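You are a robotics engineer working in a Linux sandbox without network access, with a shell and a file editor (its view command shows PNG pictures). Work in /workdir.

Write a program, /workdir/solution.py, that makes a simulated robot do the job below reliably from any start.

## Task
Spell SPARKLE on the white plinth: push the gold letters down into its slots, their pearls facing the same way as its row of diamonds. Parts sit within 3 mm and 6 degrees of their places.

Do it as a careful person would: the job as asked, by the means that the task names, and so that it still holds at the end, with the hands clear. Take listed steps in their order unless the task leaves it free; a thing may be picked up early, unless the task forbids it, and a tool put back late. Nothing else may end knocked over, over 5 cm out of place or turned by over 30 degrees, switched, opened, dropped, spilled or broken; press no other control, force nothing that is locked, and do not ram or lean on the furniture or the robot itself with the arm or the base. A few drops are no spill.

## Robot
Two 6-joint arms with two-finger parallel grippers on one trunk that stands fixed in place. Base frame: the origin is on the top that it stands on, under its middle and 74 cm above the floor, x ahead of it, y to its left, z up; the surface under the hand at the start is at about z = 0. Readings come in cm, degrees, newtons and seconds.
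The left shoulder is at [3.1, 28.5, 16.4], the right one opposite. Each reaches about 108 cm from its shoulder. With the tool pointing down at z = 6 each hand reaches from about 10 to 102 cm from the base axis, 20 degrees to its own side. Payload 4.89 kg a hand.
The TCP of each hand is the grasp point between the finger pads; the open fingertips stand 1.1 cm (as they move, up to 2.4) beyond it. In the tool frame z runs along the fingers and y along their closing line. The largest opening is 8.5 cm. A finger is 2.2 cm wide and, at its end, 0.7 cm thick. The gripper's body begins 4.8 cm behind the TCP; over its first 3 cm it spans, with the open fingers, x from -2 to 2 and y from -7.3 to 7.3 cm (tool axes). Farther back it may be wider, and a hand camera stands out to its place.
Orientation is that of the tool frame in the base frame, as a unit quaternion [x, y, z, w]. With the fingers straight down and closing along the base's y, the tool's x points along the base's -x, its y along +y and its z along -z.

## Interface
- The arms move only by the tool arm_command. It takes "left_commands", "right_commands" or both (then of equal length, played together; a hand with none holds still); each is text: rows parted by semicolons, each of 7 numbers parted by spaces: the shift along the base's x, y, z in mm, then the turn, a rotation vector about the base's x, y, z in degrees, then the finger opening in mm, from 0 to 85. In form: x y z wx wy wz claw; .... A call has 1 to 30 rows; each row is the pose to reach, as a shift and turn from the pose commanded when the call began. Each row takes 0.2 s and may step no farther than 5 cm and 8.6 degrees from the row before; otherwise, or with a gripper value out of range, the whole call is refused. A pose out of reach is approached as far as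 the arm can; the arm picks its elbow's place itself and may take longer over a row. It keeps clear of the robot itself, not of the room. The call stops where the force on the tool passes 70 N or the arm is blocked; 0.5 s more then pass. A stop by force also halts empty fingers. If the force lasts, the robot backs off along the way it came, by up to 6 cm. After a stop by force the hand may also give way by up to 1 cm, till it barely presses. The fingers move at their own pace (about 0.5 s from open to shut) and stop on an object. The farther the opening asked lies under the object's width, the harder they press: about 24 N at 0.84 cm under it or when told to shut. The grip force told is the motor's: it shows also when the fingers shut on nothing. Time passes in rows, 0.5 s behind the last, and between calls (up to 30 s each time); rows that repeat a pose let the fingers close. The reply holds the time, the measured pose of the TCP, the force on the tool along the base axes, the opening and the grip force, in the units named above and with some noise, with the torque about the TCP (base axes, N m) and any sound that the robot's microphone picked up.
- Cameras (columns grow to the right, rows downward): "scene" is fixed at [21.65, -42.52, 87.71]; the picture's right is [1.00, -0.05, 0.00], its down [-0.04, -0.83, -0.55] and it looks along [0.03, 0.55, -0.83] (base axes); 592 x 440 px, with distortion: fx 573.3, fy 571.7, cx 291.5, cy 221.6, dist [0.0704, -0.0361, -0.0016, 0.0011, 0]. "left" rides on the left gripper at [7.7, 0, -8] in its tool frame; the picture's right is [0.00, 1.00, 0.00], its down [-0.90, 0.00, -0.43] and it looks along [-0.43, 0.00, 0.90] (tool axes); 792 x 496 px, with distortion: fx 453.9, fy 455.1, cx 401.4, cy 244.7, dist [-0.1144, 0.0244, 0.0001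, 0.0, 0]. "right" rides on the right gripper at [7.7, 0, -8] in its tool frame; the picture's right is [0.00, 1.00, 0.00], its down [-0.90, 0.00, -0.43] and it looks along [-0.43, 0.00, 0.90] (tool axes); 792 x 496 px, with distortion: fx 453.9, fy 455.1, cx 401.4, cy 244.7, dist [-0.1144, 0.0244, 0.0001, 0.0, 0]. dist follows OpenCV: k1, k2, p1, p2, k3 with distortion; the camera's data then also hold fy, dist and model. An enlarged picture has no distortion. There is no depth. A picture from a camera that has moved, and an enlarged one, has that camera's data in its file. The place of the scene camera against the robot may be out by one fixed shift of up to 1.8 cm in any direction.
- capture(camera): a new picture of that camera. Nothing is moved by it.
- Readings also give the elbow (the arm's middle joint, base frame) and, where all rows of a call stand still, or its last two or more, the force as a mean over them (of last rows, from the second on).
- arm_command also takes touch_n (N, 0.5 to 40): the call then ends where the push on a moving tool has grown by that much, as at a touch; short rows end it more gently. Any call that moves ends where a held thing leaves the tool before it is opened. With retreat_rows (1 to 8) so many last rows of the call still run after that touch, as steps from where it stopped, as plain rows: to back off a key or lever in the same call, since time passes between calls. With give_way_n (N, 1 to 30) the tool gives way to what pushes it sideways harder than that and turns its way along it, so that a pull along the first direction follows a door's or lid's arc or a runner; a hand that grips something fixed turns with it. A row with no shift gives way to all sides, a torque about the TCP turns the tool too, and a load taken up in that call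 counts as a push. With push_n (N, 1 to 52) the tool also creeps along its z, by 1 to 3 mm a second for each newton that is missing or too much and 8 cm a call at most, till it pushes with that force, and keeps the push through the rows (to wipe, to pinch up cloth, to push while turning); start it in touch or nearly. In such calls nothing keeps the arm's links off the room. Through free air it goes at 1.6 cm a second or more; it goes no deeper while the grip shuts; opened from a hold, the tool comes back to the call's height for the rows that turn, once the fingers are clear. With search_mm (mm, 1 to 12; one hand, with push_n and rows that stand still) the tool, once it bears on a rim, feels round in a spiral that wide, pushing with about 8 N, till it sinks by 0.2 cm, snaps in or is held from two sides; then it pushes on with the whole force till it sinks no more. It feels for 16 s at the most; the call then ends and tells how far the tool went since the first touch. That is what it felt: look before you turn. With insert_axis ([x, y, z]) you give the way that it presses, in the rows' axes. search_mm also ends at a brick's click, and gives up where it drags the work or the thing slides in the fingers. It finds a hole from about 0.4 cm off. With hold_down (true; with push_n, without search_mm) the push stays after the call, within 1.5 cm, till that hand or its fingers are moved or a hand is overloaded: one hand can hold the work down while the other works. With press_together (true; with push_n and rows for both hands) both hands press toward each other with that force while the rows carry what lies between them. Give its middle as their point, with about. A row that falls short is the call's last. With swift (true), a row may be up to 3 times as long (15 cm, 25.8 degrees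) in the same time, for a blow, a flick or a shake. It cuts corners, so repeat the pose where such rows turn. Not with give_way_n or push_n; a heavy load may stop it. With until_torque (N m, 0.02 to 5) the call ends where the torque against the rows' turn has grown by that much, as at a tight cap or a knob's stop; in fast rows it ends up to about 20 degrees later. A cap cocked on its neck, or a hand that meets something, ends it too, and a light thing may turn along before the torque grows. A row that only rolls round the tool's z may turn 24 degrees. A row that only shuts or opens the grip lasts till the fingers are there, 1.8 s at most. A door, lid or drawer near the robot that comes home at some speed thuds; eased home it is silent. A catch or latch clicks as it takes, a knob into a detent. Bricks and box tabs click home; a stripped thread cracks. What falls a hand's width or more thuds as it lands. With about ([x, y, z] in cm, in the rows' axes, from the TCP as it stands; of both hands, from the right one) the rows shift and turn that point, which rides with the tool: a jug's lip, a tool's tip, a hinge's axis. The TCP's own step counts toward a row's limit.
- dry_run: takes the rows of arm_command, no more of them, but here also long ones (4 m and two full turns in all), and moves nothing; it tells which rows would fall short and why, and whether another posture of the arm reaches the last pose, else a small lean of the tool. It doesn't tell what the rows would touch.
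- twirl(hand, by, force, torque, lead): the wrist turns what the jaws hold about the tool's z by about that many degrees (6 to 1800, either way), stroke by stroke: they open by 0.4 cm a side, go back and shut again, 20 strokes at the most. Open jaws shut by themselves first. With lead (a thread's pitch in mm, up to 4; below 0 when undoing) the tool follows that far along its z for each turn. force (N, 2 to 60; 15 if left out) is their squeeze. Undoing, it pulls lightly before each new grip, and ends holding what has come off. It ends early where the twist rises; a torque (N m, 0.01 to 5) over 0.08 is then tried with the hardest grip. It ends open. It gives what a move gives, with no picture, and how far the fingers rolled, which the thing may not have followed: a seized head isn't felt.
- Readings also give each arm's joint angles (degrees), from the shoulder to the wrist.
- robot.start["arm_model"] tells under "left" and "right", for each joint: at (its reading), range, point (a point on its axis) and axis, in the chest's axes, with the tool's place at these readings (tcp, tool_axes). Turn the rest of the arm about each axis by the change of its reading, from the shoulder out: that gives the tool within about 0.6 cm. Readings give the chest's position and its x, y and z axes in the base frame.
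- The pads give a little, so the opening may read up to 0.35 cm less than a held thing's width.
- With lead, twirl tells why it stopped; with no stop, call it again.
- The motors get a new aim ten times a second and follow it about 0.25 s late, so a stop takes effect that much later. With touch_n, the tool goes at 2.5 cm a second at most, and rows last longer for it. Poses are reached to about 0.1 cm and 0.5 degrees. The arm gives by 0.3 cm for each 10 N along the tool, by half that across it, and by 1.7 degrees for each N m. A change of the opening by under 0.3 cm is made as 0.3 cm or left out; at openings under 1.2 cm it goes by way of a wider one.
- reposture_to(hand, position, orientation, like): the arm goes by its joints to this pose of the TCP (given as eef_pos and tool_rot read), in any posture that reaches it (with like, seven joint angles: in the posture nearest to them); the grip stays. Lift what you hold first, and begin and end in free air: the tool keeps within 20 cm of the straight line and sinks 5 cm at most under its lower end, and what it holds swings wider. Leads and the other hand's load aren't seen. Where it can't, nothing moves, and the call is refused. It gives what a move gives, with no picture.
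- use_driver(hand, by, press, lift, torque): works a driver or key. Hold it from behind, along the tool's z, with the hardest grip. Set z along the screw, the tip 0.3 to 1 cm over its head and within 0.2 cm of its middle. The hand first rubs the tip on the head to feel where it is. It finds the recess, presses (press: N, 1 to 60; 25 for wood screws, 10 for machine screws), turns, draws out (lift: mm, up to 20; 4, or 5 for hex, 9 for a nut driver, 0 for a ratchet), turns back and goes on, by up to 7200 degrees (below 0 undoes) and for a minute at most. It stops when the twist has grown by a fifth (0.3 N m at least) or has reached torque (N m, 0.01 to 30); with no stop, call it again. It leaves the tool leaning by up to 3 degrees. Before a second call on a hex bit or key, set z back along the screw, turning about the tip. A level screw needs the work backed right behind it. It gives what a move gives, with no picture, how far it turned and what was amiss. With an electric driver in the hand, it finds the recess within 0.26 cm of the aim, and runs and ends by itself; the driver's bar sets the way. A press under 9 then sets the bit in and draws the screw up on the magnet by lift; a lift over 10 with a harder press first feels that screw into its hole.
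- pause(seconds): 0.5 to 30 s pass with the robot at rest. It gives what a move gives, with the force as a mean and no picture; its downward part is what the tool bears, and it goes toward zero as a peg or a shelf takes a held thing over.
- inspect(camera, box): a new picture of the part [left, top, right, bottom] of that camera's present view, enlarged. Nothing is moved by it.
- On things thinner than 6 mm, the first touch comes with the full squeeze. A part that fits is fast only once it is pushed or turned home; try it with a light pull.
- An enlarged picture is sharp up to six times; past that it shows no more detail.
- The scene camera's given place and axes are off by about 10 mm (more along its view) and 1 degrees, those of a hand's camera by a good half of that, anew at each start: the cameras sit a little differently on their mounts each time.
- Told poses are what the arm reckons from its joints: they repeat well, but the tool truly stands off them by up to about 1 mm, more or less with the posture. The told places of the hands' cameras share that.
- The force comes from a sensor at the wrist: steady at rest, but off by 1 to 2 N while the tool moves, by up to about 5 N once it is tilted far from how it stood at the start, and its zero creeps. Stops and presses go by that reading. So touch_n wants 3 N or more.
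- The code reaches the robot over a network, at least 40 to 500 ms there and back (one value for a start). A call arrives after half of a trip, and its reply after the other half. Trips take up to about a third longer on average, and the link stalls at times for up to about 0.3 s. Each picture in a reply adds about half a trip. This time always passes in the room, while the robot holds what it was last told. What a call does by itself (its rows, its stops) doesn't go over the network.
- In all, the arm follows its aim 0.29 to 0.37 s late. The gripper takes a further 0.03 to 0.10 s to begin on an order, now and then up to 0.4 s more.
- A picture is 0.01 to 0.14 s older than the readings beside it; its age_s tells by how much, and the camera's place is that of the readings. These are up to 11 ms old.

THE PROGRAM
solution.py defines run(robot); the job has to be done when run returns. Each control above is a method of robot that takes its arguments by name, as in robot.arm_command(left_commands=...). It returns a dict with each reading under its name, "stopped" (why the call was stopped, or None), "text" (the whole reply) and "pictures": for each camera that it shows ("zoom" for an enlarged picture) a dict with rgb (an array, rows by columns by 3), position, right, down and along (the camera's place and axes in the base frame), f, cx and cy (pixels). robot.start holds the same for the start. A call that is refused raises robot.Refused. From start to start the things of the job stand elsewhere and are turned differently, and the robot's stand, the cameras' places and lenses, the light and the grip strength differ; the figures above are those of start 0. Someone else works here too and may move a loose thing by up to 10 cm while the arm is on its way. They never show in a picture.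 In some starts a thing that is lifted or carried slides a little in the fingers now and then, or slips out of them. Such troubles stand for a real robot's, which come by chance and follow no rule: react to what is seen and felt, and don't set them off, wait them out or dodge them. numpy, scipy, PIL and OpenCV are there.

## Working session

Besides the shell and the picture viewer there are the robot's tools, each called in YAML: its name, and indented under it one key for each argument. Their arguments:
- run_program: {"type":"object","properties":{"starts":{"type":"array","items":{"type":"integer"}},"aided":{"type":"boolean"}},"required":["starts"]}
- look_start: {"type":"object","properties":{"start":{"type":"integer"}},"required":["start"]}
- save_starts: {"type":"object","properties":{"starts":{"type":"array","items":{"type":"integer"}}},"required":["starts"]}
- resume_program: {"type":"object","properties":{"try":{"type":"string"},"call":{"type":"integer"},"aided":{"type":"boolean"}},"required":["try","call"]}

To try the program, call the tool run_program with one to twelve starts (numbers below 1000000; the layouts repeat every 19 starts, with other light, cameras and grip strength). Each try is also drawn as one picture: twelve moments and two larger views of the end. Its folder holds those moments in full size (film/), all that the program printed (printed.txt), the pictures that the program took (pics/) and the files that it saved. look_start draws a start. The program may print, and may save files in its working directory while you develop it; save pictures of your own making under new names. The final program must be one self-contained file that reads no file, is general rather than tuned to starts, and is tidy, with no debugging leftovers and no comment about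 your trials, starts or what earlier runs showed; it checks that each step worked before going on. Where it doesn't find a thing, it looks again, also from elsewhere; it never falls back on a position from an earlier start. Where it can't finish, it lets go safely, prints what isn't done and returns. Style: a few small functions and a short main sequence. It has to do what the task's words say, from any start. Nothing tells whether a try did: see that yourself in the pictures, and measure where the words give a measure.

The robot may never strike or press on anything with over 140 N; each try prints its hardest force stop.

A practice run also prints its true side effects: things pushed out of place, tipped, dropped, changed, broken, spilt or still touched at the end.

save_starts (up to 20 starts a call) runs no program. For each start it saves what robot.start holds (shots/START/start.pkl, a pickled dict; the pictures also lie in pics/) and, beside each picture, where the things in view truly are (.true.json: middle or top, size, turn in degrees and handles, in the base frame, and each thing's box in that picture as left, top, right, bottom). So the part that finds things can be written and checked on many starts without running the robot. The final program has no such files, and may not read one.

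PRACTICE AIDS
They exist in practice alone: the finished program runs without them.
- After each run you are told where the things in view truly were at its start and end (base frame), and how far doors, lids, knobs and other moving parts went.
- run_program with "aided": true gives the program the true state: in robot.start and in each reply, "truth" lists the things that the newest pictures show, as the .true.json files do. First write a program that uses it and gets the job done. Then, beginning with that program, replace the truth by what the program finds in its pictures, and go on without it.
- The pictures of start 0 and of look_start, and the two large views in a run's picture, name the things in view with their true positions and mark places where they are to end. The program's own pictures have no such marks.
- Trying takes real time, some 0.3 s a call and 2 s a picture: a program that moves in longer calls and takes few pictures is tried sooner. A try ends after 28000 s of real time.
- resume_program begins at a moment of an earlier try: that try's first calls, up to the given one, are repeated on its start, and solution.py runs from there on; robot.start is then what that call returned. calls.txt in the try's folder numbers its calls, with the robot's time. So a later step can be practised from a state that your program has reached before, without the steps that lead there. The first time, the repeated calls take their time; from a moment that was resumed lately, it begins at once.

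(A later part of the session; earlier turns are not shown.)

```bash
cd /workdir; cat src/a_geom.py src/b_arm.py src/c_shape.py
```

```text
"""Spell SPARKLE on the plinth.

The hand cameras find the plinth, the stands and the letters. Each letter is picked up, passed
to the other hand if it needs a new grip, and lowered into its slot. Lengths are in cm, angles
in degrees and poses are 4 x 4 matrices. A letter's frame has x along its foot bar, y towards
its back and z up from the bar's underside; the plinth's frame is that of its middle letter.
"""
from collections import namedtuple
from contextlib import suppress
from dataclasses import dataclass, field
from functools import cache, cached_property
from itertools import product

import cv2
import numpy as np
from scipy import ndimage
from scipy.spatial.distance import cdist
from scipy.spatial.transform import Rotation

WORD = "SPARKLE"
HANDS = ("left", "right")
OTHER = {"left": "right", "right": "left"}
X, Y, Z = np.eye(3)


class Trouble(Exception):
    """A step did not work."""


class NoWay(Trouble):
    """A move was not made, for want of a free way."""


# ---------------------------------------------------------------- poses

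def pose(position=(0, 0, 0), rotation=np.eye(3)):
    position, rotation = np.asarray(position, float), np.asarray(rotation, float)
    out = np.zeros(np.broadcast_shapes(position.shape[:-1], rotation.shape[:-2]) + (4, 4))
    out[..., :3, :3], out[..., :3, 3], out[..., 3, 3] = rotation, position, 1
    return out


def turn(vector):
    return Rotation.from_rotvec(vector, degrees=True).as_matrix()


def turn_between(a, b):
    return Rotation.from_matrix(b[..., :3, :3] @ a[:3, :3].T).as_rotvec(degrees=True)


def nudge(step):
    """The pose of a shift and a rotation vector."""
    return pose(step[:3], turn(step[3:6]))


def place(frame, points):
    return np.asarray(points) @ np.swapaxes(frame[..., :3, :3], -1, -2) + frame[..., None, :3, 3]


def dot(a, b):
    return (a * b).sum(-1)


def length(v):
    return np.sqrt(dot(v, v))


def unit(v):
    return v / (length(v)[..., None] + 1e-12)


def heading(frame):
    return np.degrees(np.arctan2(frame[1, 0], frame[0, 0]))


def mismatch(a, b):
    """The distance and the angle between two poses."""
    return length(a[:3, 3] - b[:3, 3]), length(turn_between(a, b))


inverse = np.linalg.inv
ABOUT_FACE = np.diag([-1., -1, 1, 1])


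# ---------------------------------------------------------------- the arms' shape and reach

SHOULDER = np.array([6, 42, 16.4])  # the left arm; the right one is its mirror image
UPPER_ARM, FOREARM, WRIST_ASIDE, WRIST_AHEAD, TOOL = 42.5, 39.2, 13.4, 10.0, 24.2
MIRROR = {"left": np.array([1, 1, 1]), "right": np.array([1, -1, 1])}
JOINT_LOW = np.array([-120, -90, 14, -60, 18, -170])
JOINT_HIGH = np.array([120, 100, 160, 265, 162, 170])
JOINT_COST = np.array([1.5, 1, 1, .6, .6, .3]) / 100
HOME = {"left": np.array([-30., -8, 80, 72, 90, 0]), "right": np.array([-5., -8, 80, 72, 90, 0])}
PARKING = np.array([(pan, lift, bend, lift + bend, 90, 0) for pan in range(-75, 61, 15)
                    for lift, bend in ((-8, 80), (-25, 95), (-5, 50), (-25, 60))], float)
POST = np.array([[0, 0, 2, 6.0], [3, 0, 8, 5.0], [-4, 0, 8, 5.0]]
                + [[0, 0, z, 3.5] for z in range(12, 100, 5)])


def skeleton(hand, joints):
    """Shoulder, elbow, the two wrist points, the shoulder's axis and the tool pose."""
    pan, lift, bend, pitch, swing, roll = np.radians(joints).T[..., None]
    ahead, aside = X * np.cos(pan) - Y * np.sin(pan), X * np.sin(pan) + Y * np.cos(pan)

    def leaning(angle):
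        return ahead * np.sin(angle) + Z * np.cos(angle)

    elbow = SHOULDER + UPPER_ARM * leaning(lift)
    wrist = elbow + FOREARM * leaning(lift + bend)
    link = leaning(lift + bend - pitch + np.pi / 2)
    centre = wrist - WRIST_ASIDE * aside + WRIST_AHEAD * link
    z = -leaning(lift + bend - pitch) * np.sin(swing) - aside * np.cos(swing)
    x = np.cross(z, link) * np.sin(roll) - link * np.cos(roll)
    shoulder, elbow, wrist, centre, aside, x, z = (
        v * MIRROR[hand] for v in (SHOULDER + 0 * x, elbow, wrist, centre, aside, x, z))
    tool = pose(centre + TOOL * z, np.stack([x, np.cross(z, x), z], -1))
    return shoulder, elbow, wrist, centre, aside, tool


def joints_for(hand, tool):
    """The joint angles for tool poses, with NaN where a pose is out of reach."""
    x, z, tip = (tool[..., :3, k] * MIRROR[hand] for k in (0, 2, 3))
    centre = tip - TOOL * z - SHOULDER
    with np.errstate(invalid="ignore", divide="ignore"):
        radius = length(centre[..., :2])
        pan = -np.arctan2(centre[..., 1], centre[..., 0]) - np.arcsin(WRIST_ASIDE / radius)
        aside = X * np.sin(pan)[..., None] + Y * np.cos(pan)[..., None]
        ahead, link = np.cross(aside, Z), unit(np.cross(z, aside))
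        wrist = centre - WRIST_AHEAD * link
        out, up = dot(wrist, ahead), wrist[..., 2]
        bend = np.arccos((out**2 + up**2 - UPPER_ARM**2 - FOREARM**2) / (2 * UPPER_ARM * FOREARM))
        lift = np.arctan2(out, up) - np.arctan2(FOREARM * np.sin(bend), UPPER_ARM + FOREARM * np.cos(bend))
        pitch = (lift + bend + np.arctan2(link[..., 2], dot(link, ahead)) + 1.3) % (2 * np.pi) - 1.3
        roll = np.arctan2(dot(x, np.cross(z, link)), -dot(x, link))
        joints = np.degrees(np.stack([pan, lift, bend, pitch, np.arccos(-dot(z, aside)), roll], -1))
    allowed = ((joints > JOINT_LOW) & (joints < JOINT_HIGH)).all(-1) & (radius > WRIST_ASIDE + 2.5)
    return np.where(allowed[..., None], joints, np.nan)


def fingertip(opening):
    """How far the fingertips stand beyond the TCP."""
    return np.sqrt(5.715**2 - (opening / 2 - .5)**2) - 3.3


@cache
def hand_balls(opening):
    """Balls (x, y, z, radius) that fill the fingers and, the last five, the gripper's body and camera."""
    gap, tip = opening / 2, fingertip(opening)
    finger = [(x, gap + .35, tip - z, .37) for x in (-.75, 0, .75) for z in (.35, 1.05, 1.75, 2.5, 3.3)]
    finger += [(x, gap + .95, tip - z, .4) for x in (-.35, .35) for z in (1, 1.8, 2.6, 3.4)]
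    finger += [(x, gap + y, tip - 4.8, 1) for x, y in ((-1, 1), (1, 1), (-.5, 2.4), (.5, 2.4))]
    finger += [(0, y, z, 1.4) for y, z in np.linspace((gap + 2.4, tip - 4.8), (6, -8.3), 4)[1:]]
    finger += [(0, 2, -7.2, 2.4)]
    body = [(0, 0, -12, 4.4), (0, 0, -16, 4.4), (-4.5, 0, -10, 2.8), (8, 0, -9.7, 2.6), (5.3, 0, -11, 1.5)]
    return np.vstack([finger, np.array(finger) * [1, -1, 1, 1], body])


def hands_at(tools, openings):
    return moved_balls(tools, np.array([hand_balls(round(opening, 1)) for opening in openings]))


def moved_balls(frame, balls):
    centres = place(frame, balls[..., :3])
    return np.concatenate([centres, np.broadcast_to(balls[..., 3:], centres.shape[:-1] + (1,))], -1)


def arm_balls(hand, joints):
    """Balls that fill the arm's foot, its upper arm, its forearm and its wrist."""
    shoulder, elbow, wrist, centre, aside, tool = skeleton(hand, joints)
    along = tool[..., :3, 2]

    def chain(a, b, count, radius):
        centres = np.linspace(a, b, count, axis=-2)
        return np.concatenate([centres, np.full(centres.shape[:-1] + (1,), radius)], -1)

    foot = [chain(shoulder - 14 * Z, shoulder - 14 * Z, 1, 7.8), chain(shoulder - 8 * Z, shoulder + 2 * Z, 3, 6.4),
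            chain(shoulder - 6 * aside, shoulder - 15 * aside, 3, 6.4)]
    upper = [chain(shoulder - 13.8 * aside + .12 * (elbow - shoulder), elbow - 13.8 * aside, 8, 5.6)]
    fore = [chain(elbow - 2 * aside, elbow - 15 * aside, 3, 6.2), chain(elbow - .7 * aside, wrist, 9, 4.4)]
    bent = wrist - WRIST_ASIDE * aside
    end = [chain(wrist + aside, bent, 4, 4.5), chain(1.15 * bent - .15 * centre, centre, 3, 4.5),
           chain(centre - 2 * along, centre + 5 * along, 3, 4.5)]
    return [np.concatenate(part, -2) for part in (foot, upper, fore, end)]


def ball_gap(a, b):
    """The least gap between two sets of balls, for each of a's postures."""
    if b.ndim == 2:
        apart = cdist(a[..., :3].reshape(-1, 3), b[:, :3]).reshape(a.shape[:-1] + (-1,))
    else:
        apart = length(a[..., None, :3] - b[..., None, :, :3])
    return (apart - a[..., 3:] - b[..., None, :, 3]).min((-1, -2))


# ---------------------------------------------------------------- the shapes of the things

STROKE = .475  # half the width of a letter's strokes
BOWL = [(-1.4, 5.5), (.2, 5.5), (1.1, 5.1), (1.45, 4.25), (1.1, 3.37), (.2, 3), (-1.4, 3)]
STEM = [(-1.4, .55), (-1.4, 5.5)]
STROKES = {
    "S": [[(1.3, 4.7), (.75, 5.3), (0, 5.5), (-.75, 5.3), (-1.3, 4.6), (-1.1, 3.65), (0, 3.2), (1.1, 2.75),
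           (1.3, 1.75), (.75, 1.1), (0, .9), (-.75, 1.1), (-1.3, 1.7)]],
    "P": [STEM, BOWL],
    "A": [[(-1.5, .55), (-.17, 5.5), (.17, 5.5), (1.5, .55)], [(-1, 2.25), (1, 2.25)]],
    "R": [STEM, BOWL, [(-.1, 3), (1.35, .55)]],
    "K": [STEM, [(1.3, 5.5), (-1.1, 3)], [(-.45, 3.6), (1.35, .55)]],
    "L": [STEM, [(-1.4, .92), (1.45, .92)]],
    "E": [STEM, [(-1.4, 5.5), (1.45, 5.5)], [(-1.4, 3.2), (.9, 3.2)], [(-1.4, .92), (1.45, .92)]],
    "T": [[(0, .55), (0, 5.5)], [(-1.45, 5.5), (1.45, 5.5)]],
}
LETTER_BALLS = np.array([(x, 0, z, .9) for x in (-1.5, 0, 1.5) for z in np.linspace(-.5, 5.3, 5)])
SIZES = {"plinth": (36, 7, 2.8), "stand": (15.6, 16, 2)}  # their frames lie in the middle of the top
SLOTS = 5.0 * np.arange(-3, 4)
SLOT = (2.12, .92)
SEATS = {letter: pose(x * X) for letter, x in zip(WORD, SLOTS)}


def rectangle(left, right, low, high):
    return np.array([(left, low), (right, low), (right, high), (left, high)], float)


def capsule(a, b, radius):
    angles = np.arctan2(b[1] - a[1], b[0] - a[0]) + np.radians(np.linspace(-90, 90, 6))
    cap = radius * np.c_[np.cos(angles), np.sin(angles)]
    return np.vstack([b + cap, a - cap])


def segments(letter):
    return [np.array(pair) for line in STROKES[letter] for pair in zip(line, line[1:])]


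def prisms(letter):
    """A letter as convex outlines in (x, z), each with half its thickness."""
    foot = [(rectangle(-2.2, 2.2, 0, .45), .7), (rectangle(-1, 1, -1.05, 0), .4), (rectangle(-.9, .9, -1.2, -1), .3)]
    return foot + [(capsule(a, b, STROKE), .5) for a, b in segments(letter)]


def upright(flat, y=0.):
    return np.insert(flat, 1, y, axis=-1)


def spaced(a, b, step):
    count = max(round(length(b - a) / step), 1)
    return a + (np.arange(count)[:, None] + .5) / count * (b - a)


def border(outline, step):
    """Points along an anticlockwise outline, each with the outward normal there."""
    sides = zip(outline, np.roll(outline, -1, 0))
    return np.array([(p, unit(b - a)[::-1] * [1, -1]) for a, b in sides for p in spaced(a, b, step)])


@cache
def letter_edges(letter):
    """Points on a letter's edges, each with the normals of the two faces that meet there."""
    edges = []
    for outline, half in prisms(letter):
        for side in (-1, 1):
            edges += [(upright(p, side * half), upright(n), side * Y) for p, n in border(outline, .25)]
        normals = border(outline, 99)[:, 1]
        for p, n, m in zip(outline, normals, np.roll(normals, 1, 0)):
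            edges += [(upright(p, y * half), upright(n), upright(m)) for y in (-.6, -.2, .2, .6)]
    return np.array(edges)


@cache
def letter_hulls(letter):
    """The corners of a letter's convex pieces, its ridges of pearls among them."""
    hulls = [np.vstack([upright(outline, -half), upright(outline, half)]) for outline, half in prisms(letter)]
    return hulls + [upright(np.vstack([capsule(a, b, .12)]), -.74) for a, b in segments(letter)]


@cache
def letter_core(letter):
    """Points along the middle of a letter's strokes and of its bar."""
    return upright(np.vstack([spaced(a, b, .9) for a, b in segments(letter) + [np.array([(-2.3, .2), (2.3, .2)])]]))


@cache
def letter_map(letter):
    """The distance from a letter's outline, on a half-millimetre grid that begins at (-6, -5)."""
    outside = np.ones((300, 240), np.uint8)
    for outline, _ in prisms(letter):
        cv2.fillConvexPoly(outside, np.round(20 * (outline + [6, 5])).astype(np.int32), 0)
    return cv2.distanceTransform(outside, cv2.DIST_L2, cv2.DIST_MASK_PRECISE) / 20


def letter_gap(letter, points):
    """How far points, given in a letter's frame, are from it."""
    flat = points[..., ::2] + [6, 5]
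    within = np.clip(flat, 0, [11.9, 14.9])
    column, row = np.moveaxis((20 * within + .5).astype(int), -1, 0)
    return np.hypot(letter_map(letter)[row, column] + length(flat - within), np.maximum(np.abs(points[..., 1]) - .7, 0))


@cache
def block_edges(kind):
    """Like letter_edges: the rim of a block's top, and the rims of the plinth's slots."""
    long, wide, _ = np.array(SIZES[kind]) / 2
    rims = [border(rectangle(-long, long, -wide, wide), 1)]
    if kind == "plinth":
        rims += [border(rectangle(x - SLOT[0] / 2, x + SLOT[0] / 2, -SLOT[1] / 2, SLOT[1] / 2)[::-1], .3) for x in SLOTS]
    return np.array([((*p, 0), (*n, 0), Z) for p, n in np.vstack(rims)])


def box_of(name, frame):
    """The middle and the half sizes of the box round a thing."""
    if name in STROKES:
        return frame @ pose(2.4 * Z), np.array([2.2, .7, 3.6])
    half = np.array(SIZES[name.split()[0]]) / 2
    return frame @ pose(-half[2] * Z), half


def thing_gap(name, frame, balls):
    """The least gap between a thing and each set of balls."""
    if name in STROKES:
        return (letter_gap(name, place(inverse(frame), balls[..., :3])) - balls[..., 3]).min(-1)
    centre, half = box_of(name, frame)
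    outside = np.abs(place(inverse(centre), balls[..., :3])) - half
    return (length(np.maximum(outside, 0)) - balls[..., 3]).min(-1)
```

```bash
cd /workdir; cat src/d_move.py src/e_view.py src/f_fit.py
```

```text
# ---------------------------------------------------------------- the cell and moving in it

CLUTTER = 9.0  # nothing on the table is higher than this
PLAY = 1.4  # the fingers open this much wider than what they go round
FRONT_LIMIT, RIGHT_LIMIT, LEFT_LIMIT = 69, -54.5, 85  # the arms keep within these, short of the walls and the shelf


@dataclass
class Cell:
    """The robot and what it knows."""
    robot: object
    now: dict
    claw: dict = field(default_factory=lambda: dict.fromkeys(HANDS, 8.5))
    things: dict = field(default_factory=dict)  # name: pose in the base frame
    held: dict = field(default_factory=dict)  # hand: (letter, the tool's pose in the letter's frame)
    mount: dict = field(default_factory=dict)  # hand: the camera's true pose in its told one
    front_known: bool = False
    unsure: bool = True
    setbacks: int = 0
    dice: np.random.Generator = field(default_factory=lambda: np.random.default_rng(0))

    def tool(self, hand):
        return pose(self.now[hand + "_eef_pos"], Rotation.from_quat(self.now[hand + "_tool_rot"]).as_matrix())

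    def joints(self, hand):
        return np.delete(self.now[hand + "_joint angles"], 2)

    def opening(self, hand):
        return round(self.now[hand + "_opening"], 1)

    def free_hands(self):
        return [hand for hand in HANDS if hand not in self.held]

    def load(self, hand):
        """The pose of the letter in a hand."""
        return self.tool(hand) @ inverse(self.held[hand][1])

    def slot(self, letter):
        return self.things["plinth"] @ SEATS[letter]


def room_gap(balls, floor):
    x, y, z, radius = np.moveaxis(balls, -1, 0)
    return (np.min([z - floor, FRONT_LIMIT - x, y - RIGHT_LIMIT, LEFT_LIMIT - y], 0) - radius).min(-1)


def things_gap(things, balls):
    return np.min([thing_gap(name, frame, balls) for name, frame in things.items()], 0)


def gripper_balls(cell, hand):
    """The gripper as it is, with its load, in the tool frame."""
    load = [moved_balls(inverse(cell.held[hand][1]), LETTER_BALLS)] if hand in cell.held else []
    return np.vstack(load + [hand_balls(round(cell.claw[hand], 1) or cell.opening(hand))])


def body_balls(cell, hand, joints=None):
    joints = cell.joints(hand) if joints is None else joints
    gripper = moved_balls(skeleton(hand, joints)[-1], gripper_balls(cell, hand))
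    return np.concatenate([*arm_balls(hand, joints), gripper], -2)


def clearance(hand, joints, gripper, floor=CLUTTER, others=POST[:0]):
    """The least gap, in each posture, between an arm and the room, the robot and other balls."""
    foot, upper, fore, end = arm_balls(hand, joints)
    gripper = moved_balls(skeleton(hand, joints)[-1], gripper)
    front, links = np.concatenate([end, gripper], -2), np.concatenate([upper, fore, end], -2)
    others = np.vstack([others, POST, arm_balls(OTHER[hand], HOME[hand])[0][:4]])
    return np.min([room_gap(gripper, floor), room_gap(links, max(floor, CLUTTER - 1)) - .5,
                   ball_gap(np.concatenate([links, gripper], -2), others) - 1,
                   ball_gap(front, np.concatenate([foot, upper], -2)) - 2,
                   ball_gap(gripper[..., -5:, :], fore[..., 3:, :]) - 1], 0)


def effort(a, b):
    return length((b - a) * JOINT_COST)


def shuffled(cell, costs):
    """After setbacks, chance has a say, so that a choice that failed is not made again and again."""
    return costs + .08 * cell.setbacks * cell.dice.random(len(costs))


def find_route(cell, hand, goal, margin=2.0):
    """Postures from the present one to the goal with free straight joint moves between them."""
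    start, gripper, others = cell.joints(hand), gripper_balls(cell, hand), body_balls(cell, OTHER[hand])
    ends = clearance(hand, np.array([start, goal]), gripper, others=others)

    def free(a, b):
        line = np.linspace(a, b, int(np.abs((b - a) * JOINT_COST).max() * 50) + 4)
        need = np.min([margin + 0 * line[:, 0], ends[0] - .2 + 4 * effort(start, line), ends[1] - .2 + 4 * effort(goal, line)], 0)
        return all((clearance(hand, line[k::4], gripper, others=others) > need[k::4]).all() for k in (1, 3, 0, 2))

    if not ends[1] > 0:
        return None
    if free(start, goal):
        return [start, goal]
    vias = start + cell.dice.uniform(-.1, 1.1, (500, 1)) * (goal - start)
    vias += cell.dice.normal(size=(500, 6)) * cell.dice.random((500, 1)) * [30, 30, 30, 40, 30, 30]
    vias = np.clip(vias, JOINT_LOW, JOINT_HIGH)
    vias = vias[clearance(hand, vias, gripper, others=others) > margin + 1]
    trees = [[start]], [[goal]]
    for via in vias[np.argsort(effort(start, vias) + effort(vias, goal))][:80]:
        joined = []
        for tree in trees:
            nearest = tree[:1] + sorted(tree[1:], key=lambda path: effort(path[-1], via))[:1]
            joined.append(next((path + [via] for path in nearest if free(path[-1], via)), None))
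            tree += filter(None, joined[-1:])
        if all(joined):
            return joined[0] + joined[1][-2::-1]
    return None


def play(cell, hand, poses, **options):
    """Move through tool poses; True if the last one was reached."""
    for first in range(0, len(poses), 26):
        part, origin = poses[first:first + 26], cell.tool(hand)
        rows = [(*(10 * (p[:3, 3] - origin[:3, 3])), *turn_between(origin, p), 10 * cell.claw[hand]) for p in part]
        text = "; ".join(" ".join(f"{value:.2f}" for value in row) for row in rows)
        cell.now = cell.robot.arm_command(**{hand + "_commands": text}, **options)
        for holder in list(cell.held):
            if cell.opening(holder) < .5:
                cell.unsure = True
                raise Trouble(f"{cell.held.pop(holder)[0]} slipped out of the {holder} hand")
        if cell.now["stopped"] or length(cell.tool(hand)[:3, 3] - part[-1][:3, 3]) > .6:
            return False
    return True


def follow(cell, hand, route, goal=None):
    if route is None:
        raise NoWay(f"the {hand} arm has no free way")
    poses = []
    for a, b in zip(route, route[1:]):
        line = skeleton(hand, np.linspace(a, b, 41))[-1]
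        steps = [max(length(q[:3, 3] - p[:3, 3]) / 4.2, length(turn_between(p, q)) / 7.5) for p, q in zip(line, line[1:])]
        count = int(max(40 * max(steps), np.abs(b - a).max() / 9)) + 1
        shares = np.r_[.4, np.arange(1, count), count - .3, count] / count
        poses += list(skeleton(hand, a + shares[:, None] * (b - a))[-1])
    if not play(cell, hand, poses + [poses[-1] if goal is None else goal]):
        raise (Trouble if cell.now["stopped"] else NoWay)(f"the {hand} arm stopped on its way")


def make_way(cell, hand, needed, wanted):
    """Park an arm clear of the needed balls and, as far as it can be, of the wanted ones."""
    body = body_balls(cell, hand, PARKING)[:, 4:]
    costs = np.maximum(6 - ball_gap(body, needed), 0) + .15 * np.clip(6 - ball_gap(body, wanted), 0, 12)
    for joints in PARKING[np.argsort(shuffled(cell, costs + effort(cell.joints(hand), PARKING)))[:5]]:
        route = find_route(cell, hand, joints)
        if route is not None:
            return follow(cell, hand, route)


def travel(cell, hand, goal, then=(), sight=POST[:0], shoo=True):
    """Go to a tool pose through free air. The other arm leaves if it is in the way there, then or of the sight."""
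    joints = joints_for(hand, np.array([goal, *then]))
    if np.isnan(joints).any():
        raise NoWay(f"the {hand} arm does not reach there")
    needed = np.vstack([*body_balls(cell, hand, joints), sight])
    crowded = shoo and ball_gap(needed, body_balls(cell, OTHER[hand])[4:]) < 3
    route = None if crowded else find_route(cell, hand, joints[0])
    if route is None and shoo:
        make_way(cell, OTHER[hand], needed, np.vstack(body_balls(cell, hand, np.linspace(cell.joints(hand), joints[0], 6))))
        route = find_route(cell, hand, joints[0])
    follow(cell, hand, route, goal)


def slide(cell, hand, goal, step=1.5, **options):
    """Move the tool in a straight line; True if it got there."""
    origin = cell.tool(hand)
    shift, twist = goal[:3, 3] - origin[:3, 3], turn_between(origin, goal)
    shares = np.linspace(0, 1, int(max(length(shift) / step, length(twist) / 4)) + 2)[1:, None]
    return play(cell, hand, pose(origin[:3, 3] + shares * shift, turn(shares * twist) @ origin[:3, :3]), **options)


def feel(cell, hand, goal, force=6):
    """Slide to a pose that should be reached without a touch."""
    if not slide(cell, hand, goal, .5, touch_n=force):
        cell.unsure = True
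        raise Trouble(f"the {hand} hand met something")


def set_claw(cell, hand, opening):
    cell.claw[hand] = min(opening, 8.5)
    play(cell, hand, [cell.tool(hand)] * 3)


def backed(tools, distance=7):
    return tools @ pose(-distance * Z)


def raised(tools, gripper):
    """The poses straight above these at which the gripper's balls are clear of the clutter."""
    balls = moved_balls(tools, gripper)
    rise = np.maximum(CLUTTER + 1 - (balls[..., 2] - balls[..., 3]).min(-1), 0)
    return pose(rise[..., None] * Z) @ tools


def withdraw(cell, hand):
    """Bring a hand up out of the clutter. If it is to be empty, it first opens and backs away."""
    if hand not in cell.held:
        if cell.claw[hand] == 0:
            set_claw(cell, hand, cell.opening(hand) + PLAY)
        slide(cell, hand, backed(cell.tool(hand)), 1)
    above = raised(cell.tool(hand), gripper_balls(cell, hand))
    if above[2, 3] > cell.tool(hand)[2, 3] + .3:
        slide(cell, hand, above)


# ---------------------------------------------------------------- looking

CAMERA = pose([7.7, 0, -7.97], [[0, -.9028, -.43], [1, 0, 0], [0, -.43, .9028]])


def disc(radius):
    return cv2.getStructuringElement(cv2.MORPH_ELLIPSE, (2 * int(radius) + 1,) * 2)


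def sample(image, pixels, outside=0):
    """The image's values at pixel positions of any shape."""
    flat = pixels.reshape(-1, 2).astype(np.float32)
    rows = np.pad(flat, ((0, -len(flat) % 512 + 512), (0, 0))).reshape(-1, 512, 2)
    values = cv2.remap(image, rows, None, cv2.INTER_LINEAR, borderValue=outside)
    return values.reshape(-1, *image.shape[2:])[:len(flat)].reshape(pixels.shape[:-1] + image.shape[2:])


@dataclass
class View:
    """A picture, where its camera stood, the robot's balls at that time and how far its subject is."""
    hand: str
    rgb: np.ndarray
    lens: np.ndarray
    bend: np.ndarray
    told: np.ndarray
    camera: np.ndarray
    robot: np.ndarray
    distance: float

    @property
    def eye(self):
        return self.camera[:3, 3]

    def scale(self, point):
        """Pixels to the cm at a point."""
        return self.lens[0, 0] / max((point - self.eye) @ self.camera[:3, 2], 1)

    def pixels(self, points):
        local = (points - self.eye) @ self.camera[:3, :3]
        flat = local[..., :2] / np.maximum(local[..., 2:], .5)
        square = np.minimum(dot(flat, flat), 2)[..., None]
        return flat * (1 + self.bend[0] * square + self.bend[1] * square**2) * self.lens.diagonal()[:2] + self.lens[:2, 2]

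    @cached_property
    def smooth(self):
        return cv2.GaussianBlur(self.rgb.astype(np.float32), (0, 0), .7)

    @cached_property
    def light(self):
        return self.smooth.mean(-1)

    @cached_property
    def warmth(self):
        """How much yellower than the grey table each pixel is."""
        yellow = self.smooth[..., :2].mean(-1) - self.smooth[..., 2]
        ratio = (yellow / (self.light + 1))[(self.light > 50) & (self.free > 0)]
        grey = np.median(ratio[ratio < np.percentile(ratio, 20) + .1]) if ratio.size else 0
        return yellow - np.float32(grey) * self.light

    @cached_property
    def tint(self):
        return self.warmth / (self.light + 40)

    @cached_property
    def gold(self):
        """From 0 to 1: whether a pixel shows gold, a narrow glaring strip or a pearl amid these."""
        scale = self.lens[0, 0] / self.distance
        ground = cv2.morphologyEx(self.light, cv2.MORPH_OPEN, np.ones((int(2.2 * scale) | 1,) * 2, np.uint8))
        glare = np.minimum(((self.light - ground) / (self.light + 20) - .1) / .1, (self.light - 170) / 30)
        metal = np.clip(np.maximum((self.tint - .17) / .12, glare), 0, 1)
        pearl = cv2.morphologyEx(metal, cv2.MORPH_CLOSE, disc(.4 * scale + 1)) * np.clip((self.tint - .035) / .03, 0, 1)
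        return cv2.morphologyEx(np.maximum(metal, pearl), cv2.MORPH_CLOSE, disc(.12 * scale + 1))

    @cached_property
    def glare(self):
        return self.gold * np.clip((self.light - 220) / 25, 0, 1)

    @cached_property
    def free(self):
        """1 where the robot is not in the picture."""
        mask = np.ones(self.rgb.shape[:2], np.float32)
        for ball, (u, v) in zip(self.robot, self.pixels(self.robot[:, :3])):
            depth = (ball[:3] - self.eye) @ self.camera[:3, 2]
            if depth > ball[3]:
                cv2.circle(mask, (int(u), int(v)), int(self.lens[0, 0] * ball[3] / depth) + 4, 0, -1)
        return mask

    def sees(self, points, boxes=()):
        """Whether points are in the picture and behind neither the robot nor one of the boxes."""
        rays = points - self.eye
        reach, way = length(rays)[:, None], unit(rays)
        centres = self.robot[:, :3] - self.eye
        along = way @ centres.T
        hit = (dot(centres, centres) - along**2 < (self.robot[:, 3] + .15)**2) & (along > 0) & (along < reach + .3)
        seen = ~hit.any(1) & (sample(np.ones_like(self.light[6:-6, 6:-6]), self.pixels(points) - 6) > .99)
        return seen & ~hidden(self.eye, points, boxes)


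def hidden(eye, points, boxes):
    behind = np.zeros(len(points), bool)
    for centre, half in boxes:
        origin, ray = place(inverse(centre), [eye]), (points - eye) @ centre[:3, :3] + 1e-9
        a, b = (-half - origin) / ray, (half - origin) / ray
        enters, leaves = np.minimum(a, b).max(1), np.maximum(a, b).min(1)
        behind |= (enters < np.minimum(leaves, 1)) & (leaves > 0)
    return behind


def take_view(cell, hand, target):
    picture = cell.robot.capture(camera=hand)["pictures"][hand]
    lens = np.array([[picture["f"], 0, picture["cx"]], [0, picture["fy"], picture["cy"]], [0, 0, 1]])
    axes = Rotation.from_matrix(np.array([picture[axis] for axis in ("right", "down", "along")]).T)
    told = pose(picture["position"], axes.as_matrix())
    balls = [moved_balls(cell.tool(h), hand_balls(cell.opening(h))[:-5 if h == hand else None]) for h in HANDS]
    balls += [part for h in HANDS for part in arm_balls(h, cell.joints(h))]
    return View(hand, picture["rgb"], lens, np.array(picture["dist"]), told,
                told @ cell.mount.get(hand, np.eye(4)), np.vstack(balls + [POST]), length(told[:3, 3] - target))


def bearing(heading, elevation):
    heading, elevation = np.broadcast_arrays(np.radians(heading), np.radians(elevation))
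    return np.stack([np.cos(heading) * np.cos(elevation), np.sin(heading) * np.cos(elevation), np.sin(elevation)], -1)


SIDES = np.vstack([bearing(np.arange(0, 360, step), elevation)
                   for elevation, step in ((88, 360), (75, 45), (60, 30), (45, 20), (30, 20), (18, 20))])


def sight_line(eyes, target):
    """Balls that fill the way from cameras to a target, but for its last part."""
    return np.linspace(np.insert(eyes, 3, 1, axis=-1), np.r_[target, 3.5], 10, axis=-2)[..., :-2, :]


def viewpoints(cell, hand, target, distance, dislike, roll, others):
    """Costs and tool poses that show the target well, clear of other balls; dislike rates the SIDES to look from."""
    costs = dislike(SIDES)
    sides, costs = SIDES[costs < 3], costs[costs < 3]
    right = unit(np.cross(Z, sides))
    level = np.stack([right, np.cross(-sides, right), -sides], -1)
    ranges = distance * np.array([1, 1.25, 1.6])
    cameras = pose(target + ranges[:, None, None, None] * sides[:, None], level[:, None] @ turn(np.arange(0, 360, 30)[:, None] * Z))
    costs = costs[:, None] + np.array([0, .35, .9])[:, None, None] - cameras[..., :3, 0] @ roll
    eyes, tools = cameras.reshape(-1, 4, 4)[:, :3, 3], cameras.reshape(-1, 4, 4) @ inverse(CAMERA)
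    joints = joints_for(hand, tools)
    costs = shuffled(cell, costs.ravel()) + .3 * effort(cell.joints(hand), joints)
    found = []
    for some in np.array_split(np.argsort(costs)[:min(1200, np.isfinite(costs).sum())], 20):
        if len(some) and len(found) < 4:
            sight, (foot, upper) = sight_line(eyes[some], target), arm_balls(hand, joints[some])[:2]
            good = clearance(hand, joints[some], gripper_balls(cell, hand), others=others) > 2
            good &= ball_gap(sight, np.concatenate([foot[:, 1:], upper], 1)) > 0
            good &= ball_gap(sight, np.vstack([POST, others[others[:, 3] > 2]])) > 0
            found += [(costs[k], hand, tools[k]) for k in some[good]]
    return found[:4]


def look(cell, hands, target, distance, dislike, roll=0 * X, shoo=True):
    """Point the best placed of the hands' cameras at the target and take a picture; None if none gets there."""
    cell.claw.update(dict.fromkeys(hands, 8.5))
    options = []
    for hand in hands:
        body = body_balls(cell, OTHER[hand])
        others = body[:4] if shoo else np.vstack([body, body - [0, 0, 8, 0]])
        options += viewpoints(cell, hand, target, distance, dislike, roll, others)
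    for _, hand, tool in sorted(options, key=lambda option: option[0]):
        with suppress(NoWay):
            travel(cell, hand, tool, sight=sight_line((tool @ CAMERA)[:3, 3], target), shoo=shoo)
            return take_view(cell, hand, target)
    return None


def towards(side):
    return lambda sides: np.arccos(np.clip(sides @ unit(side), -1, 1)) * 2


# ---------------------------------------------------------------- fitting shapes to pictures

FREE, ON_TABLE = (3, 3, 3, 30, 30, 30), (3, 3, 1e-4, 1e-4, 1e-4, 30)
Fit = namedtuple("Fit", "frame share matched")  # a pose, and the share and number of edge points found there


def silhouette(view, letter, frame):
    mask = np.zeros(view.rgb.shape[:2], np.uint8)
    hulls = letter_hulls(letter)
    corners = np.round(16 * view.pixels(place(frame, np.vstack(hulls)))).astype(np.int32)
    for piece in np.split(corners, np.cumsum([len(hull) for hull in hulls])[:-1]):
        cv2.fillConvexPoly(mask, cv2.convexHull(piece), 1, shift=4)
    return mask


def visible_edges(view, name, frame, boxes):
    """The points of a thing's edges that stand out in a view, and their two normals."""
    local = letter_edges(name) if name in STROKES else block_edges(name.split()[0])
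    points, first, second = place(frame, local[:, 0]), local[:, 1] @ frame[:3, :3].T, local[:, 2] @ frame[:3, :3].T
    keep = dot(first, view.eye - points) * dot(second, view.eye - points) < 0
    if name == "plinth":
        keep[:] = True
    elif name not in STROKES:
        points, keep[:] = points - SIZES["stand"][2] * Z * ~keep[:, None], True
    keep[keep] = view.sees(points[keep], boxes)
    return points[keep], first[keep], second[keep]


def edge_response(view, name, line):
    """How much each place on short lines across the edges looks like the thing's edge."""
    def fall(image, span):
        values = sample(image, line)
        return ndimage.gaussian_filter1d(-values, span, axis=1, order=1, mode="nearest") * 5 * span

    if name not in STROKES:
        return fall(view.light, 1.5) * (1 if name == "plinth" else -1) / 60
    change = np.maximum(fall(view.warmth, 1.5), 0) + .5 * np.abs(fall(view.light, 1.5))
    return np.minimum(change / 30, 2) * np.clip(np.max([fall(view.gold, 4), fall(view.tint, 4) / .3, fall(view.glare, 3)], 0), 0, 1)


def find_edges(view, name, frame, reach, boxes=()):
    """Edge points, how their image moves across the edge as they shift, how far off it is, and trust."""
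    points, first, second = visible_edges(view, name, frame, boxes)
    centre = view.pixels(points)
    slope = np.stack([view.pixels(points + .01 * axis) - centre for axis in (X, Y, Z)], -1) / .01
    across = unit(dot(slope, np.cross(first, second)[:, None]))[:, ::-1] * [1, -1]
    outward = first + second if name in STROKES else first
    across *= np.sign(dot(across, dot(slope, outward[:, None])))[:, None]
    if name in STROKES:
        keep = sample(silhouette(view, name, frame), centre + 2 * across) == 0
        points, centre, slope, across = points[keep], centre[keep], slope[keep], across[keep]
    reach = max(reach * view.scale(frame[:3, 3]), 2.5)
    offsets = np.arange(-reach - 3, reach + 3, .5)
    line = centre[:, None] + offsets[:, None] * across[:, None]
    response = edge_response(view, name, line) * np.exp(-.7 * (offsets / reach)**2) * (np.abs(offsets) <= reach)
    best = response.argmax(1)[:, None] if len(points) else np.zeros((0, 1), int)
    near = np.clip(response - .7 * np.take_along_axis(response, best, 1), 0, None)
    near *= np.abs(np.arange(len(offsets)) - best) <= 4
    trust = np.clip(np.take_along_axis(response, best, 1)[:, 0] / .5, 0, 1)
    lit = (trust > .3) | (sample(view.light, line).max(1) > 70)
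    found = points, dot(np.swapaxes(slope, 1, 2), across[:, None]), near @ offsets / (near.sum(1) + 1e-9), trust
    return [part[lit] for part in found]


def robust_step(rows, misses, trust, spread):
    """The step that best explains the misses, outliers apart; spread is its prior's size."""
    step, scale = np.zeros(len(spread)), 1.5 * np.median(np.abs(misses[trust > .3]).tolist() + [1]) + .5
    for _ in range(6):
        weight = trust / (1 + ((misses - rows @ step) / scale)**2)
        step = np.linalg.solve(rows.T @ (rows * weight[:, None]) + np.diag(8 / np.square(spread)), rows.T @ (misses * weight))
        scale = max(.7 * scale, .7)
    return step


def motion_rows(points, gradient, pivot):
    return np.c_[gradient, np.radians(np.cross(points - pivot, gradient))]


def moved_about(frame, step, pivot):
    return pose(pivot) @ nudge(step) @ pose(-pivot) @ frame


def boxes_but(things, *names):
    return [box_of(other, frame) for other, frame in things.items() if other not in names]


def fit(views, name, frame, reaches, spread=FREE, boxes=(), axes=np.eye(3), riders=()):
    """Move a thing's pose onto its edges, and those of the letters that ride in it, in the views.

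    Each reach is how far edges are looked for in one round. The spread tells how freely the
    thing may shift along and turn about the axes. The boxes are what may hide it."""
    axes = np.kron(np.eye(2), axes)
    for reach in reaches:
        parts, pivot = {name: frame} | {letter: frame @ SEATS[letter] for letter in riders}, box_of(name, frame)[0][:3, 3]
        found = [find_edges(view, part, at, reach, [*boxes, *boxes_but(parts, part)]) for view in views for part, at in parts.items()]
        points, gradient, misses, trust = map(np.concatenate, zip(*found))
        rows = np.c_[motion_rows(points, gradient, pivot) @ axes, np.ones(len(points))]
        step = robust_step(rows, misses, trust, np.r_[spread, .5])
        frame = moved_about(frame, axes @ step[:6], pivot)
    matched = trust @ (np.abs(misses - rows @ step) < .7 + .05 * length(gradient))
    return Fit(frame, matched / (len(trust) + 8), matched)
```

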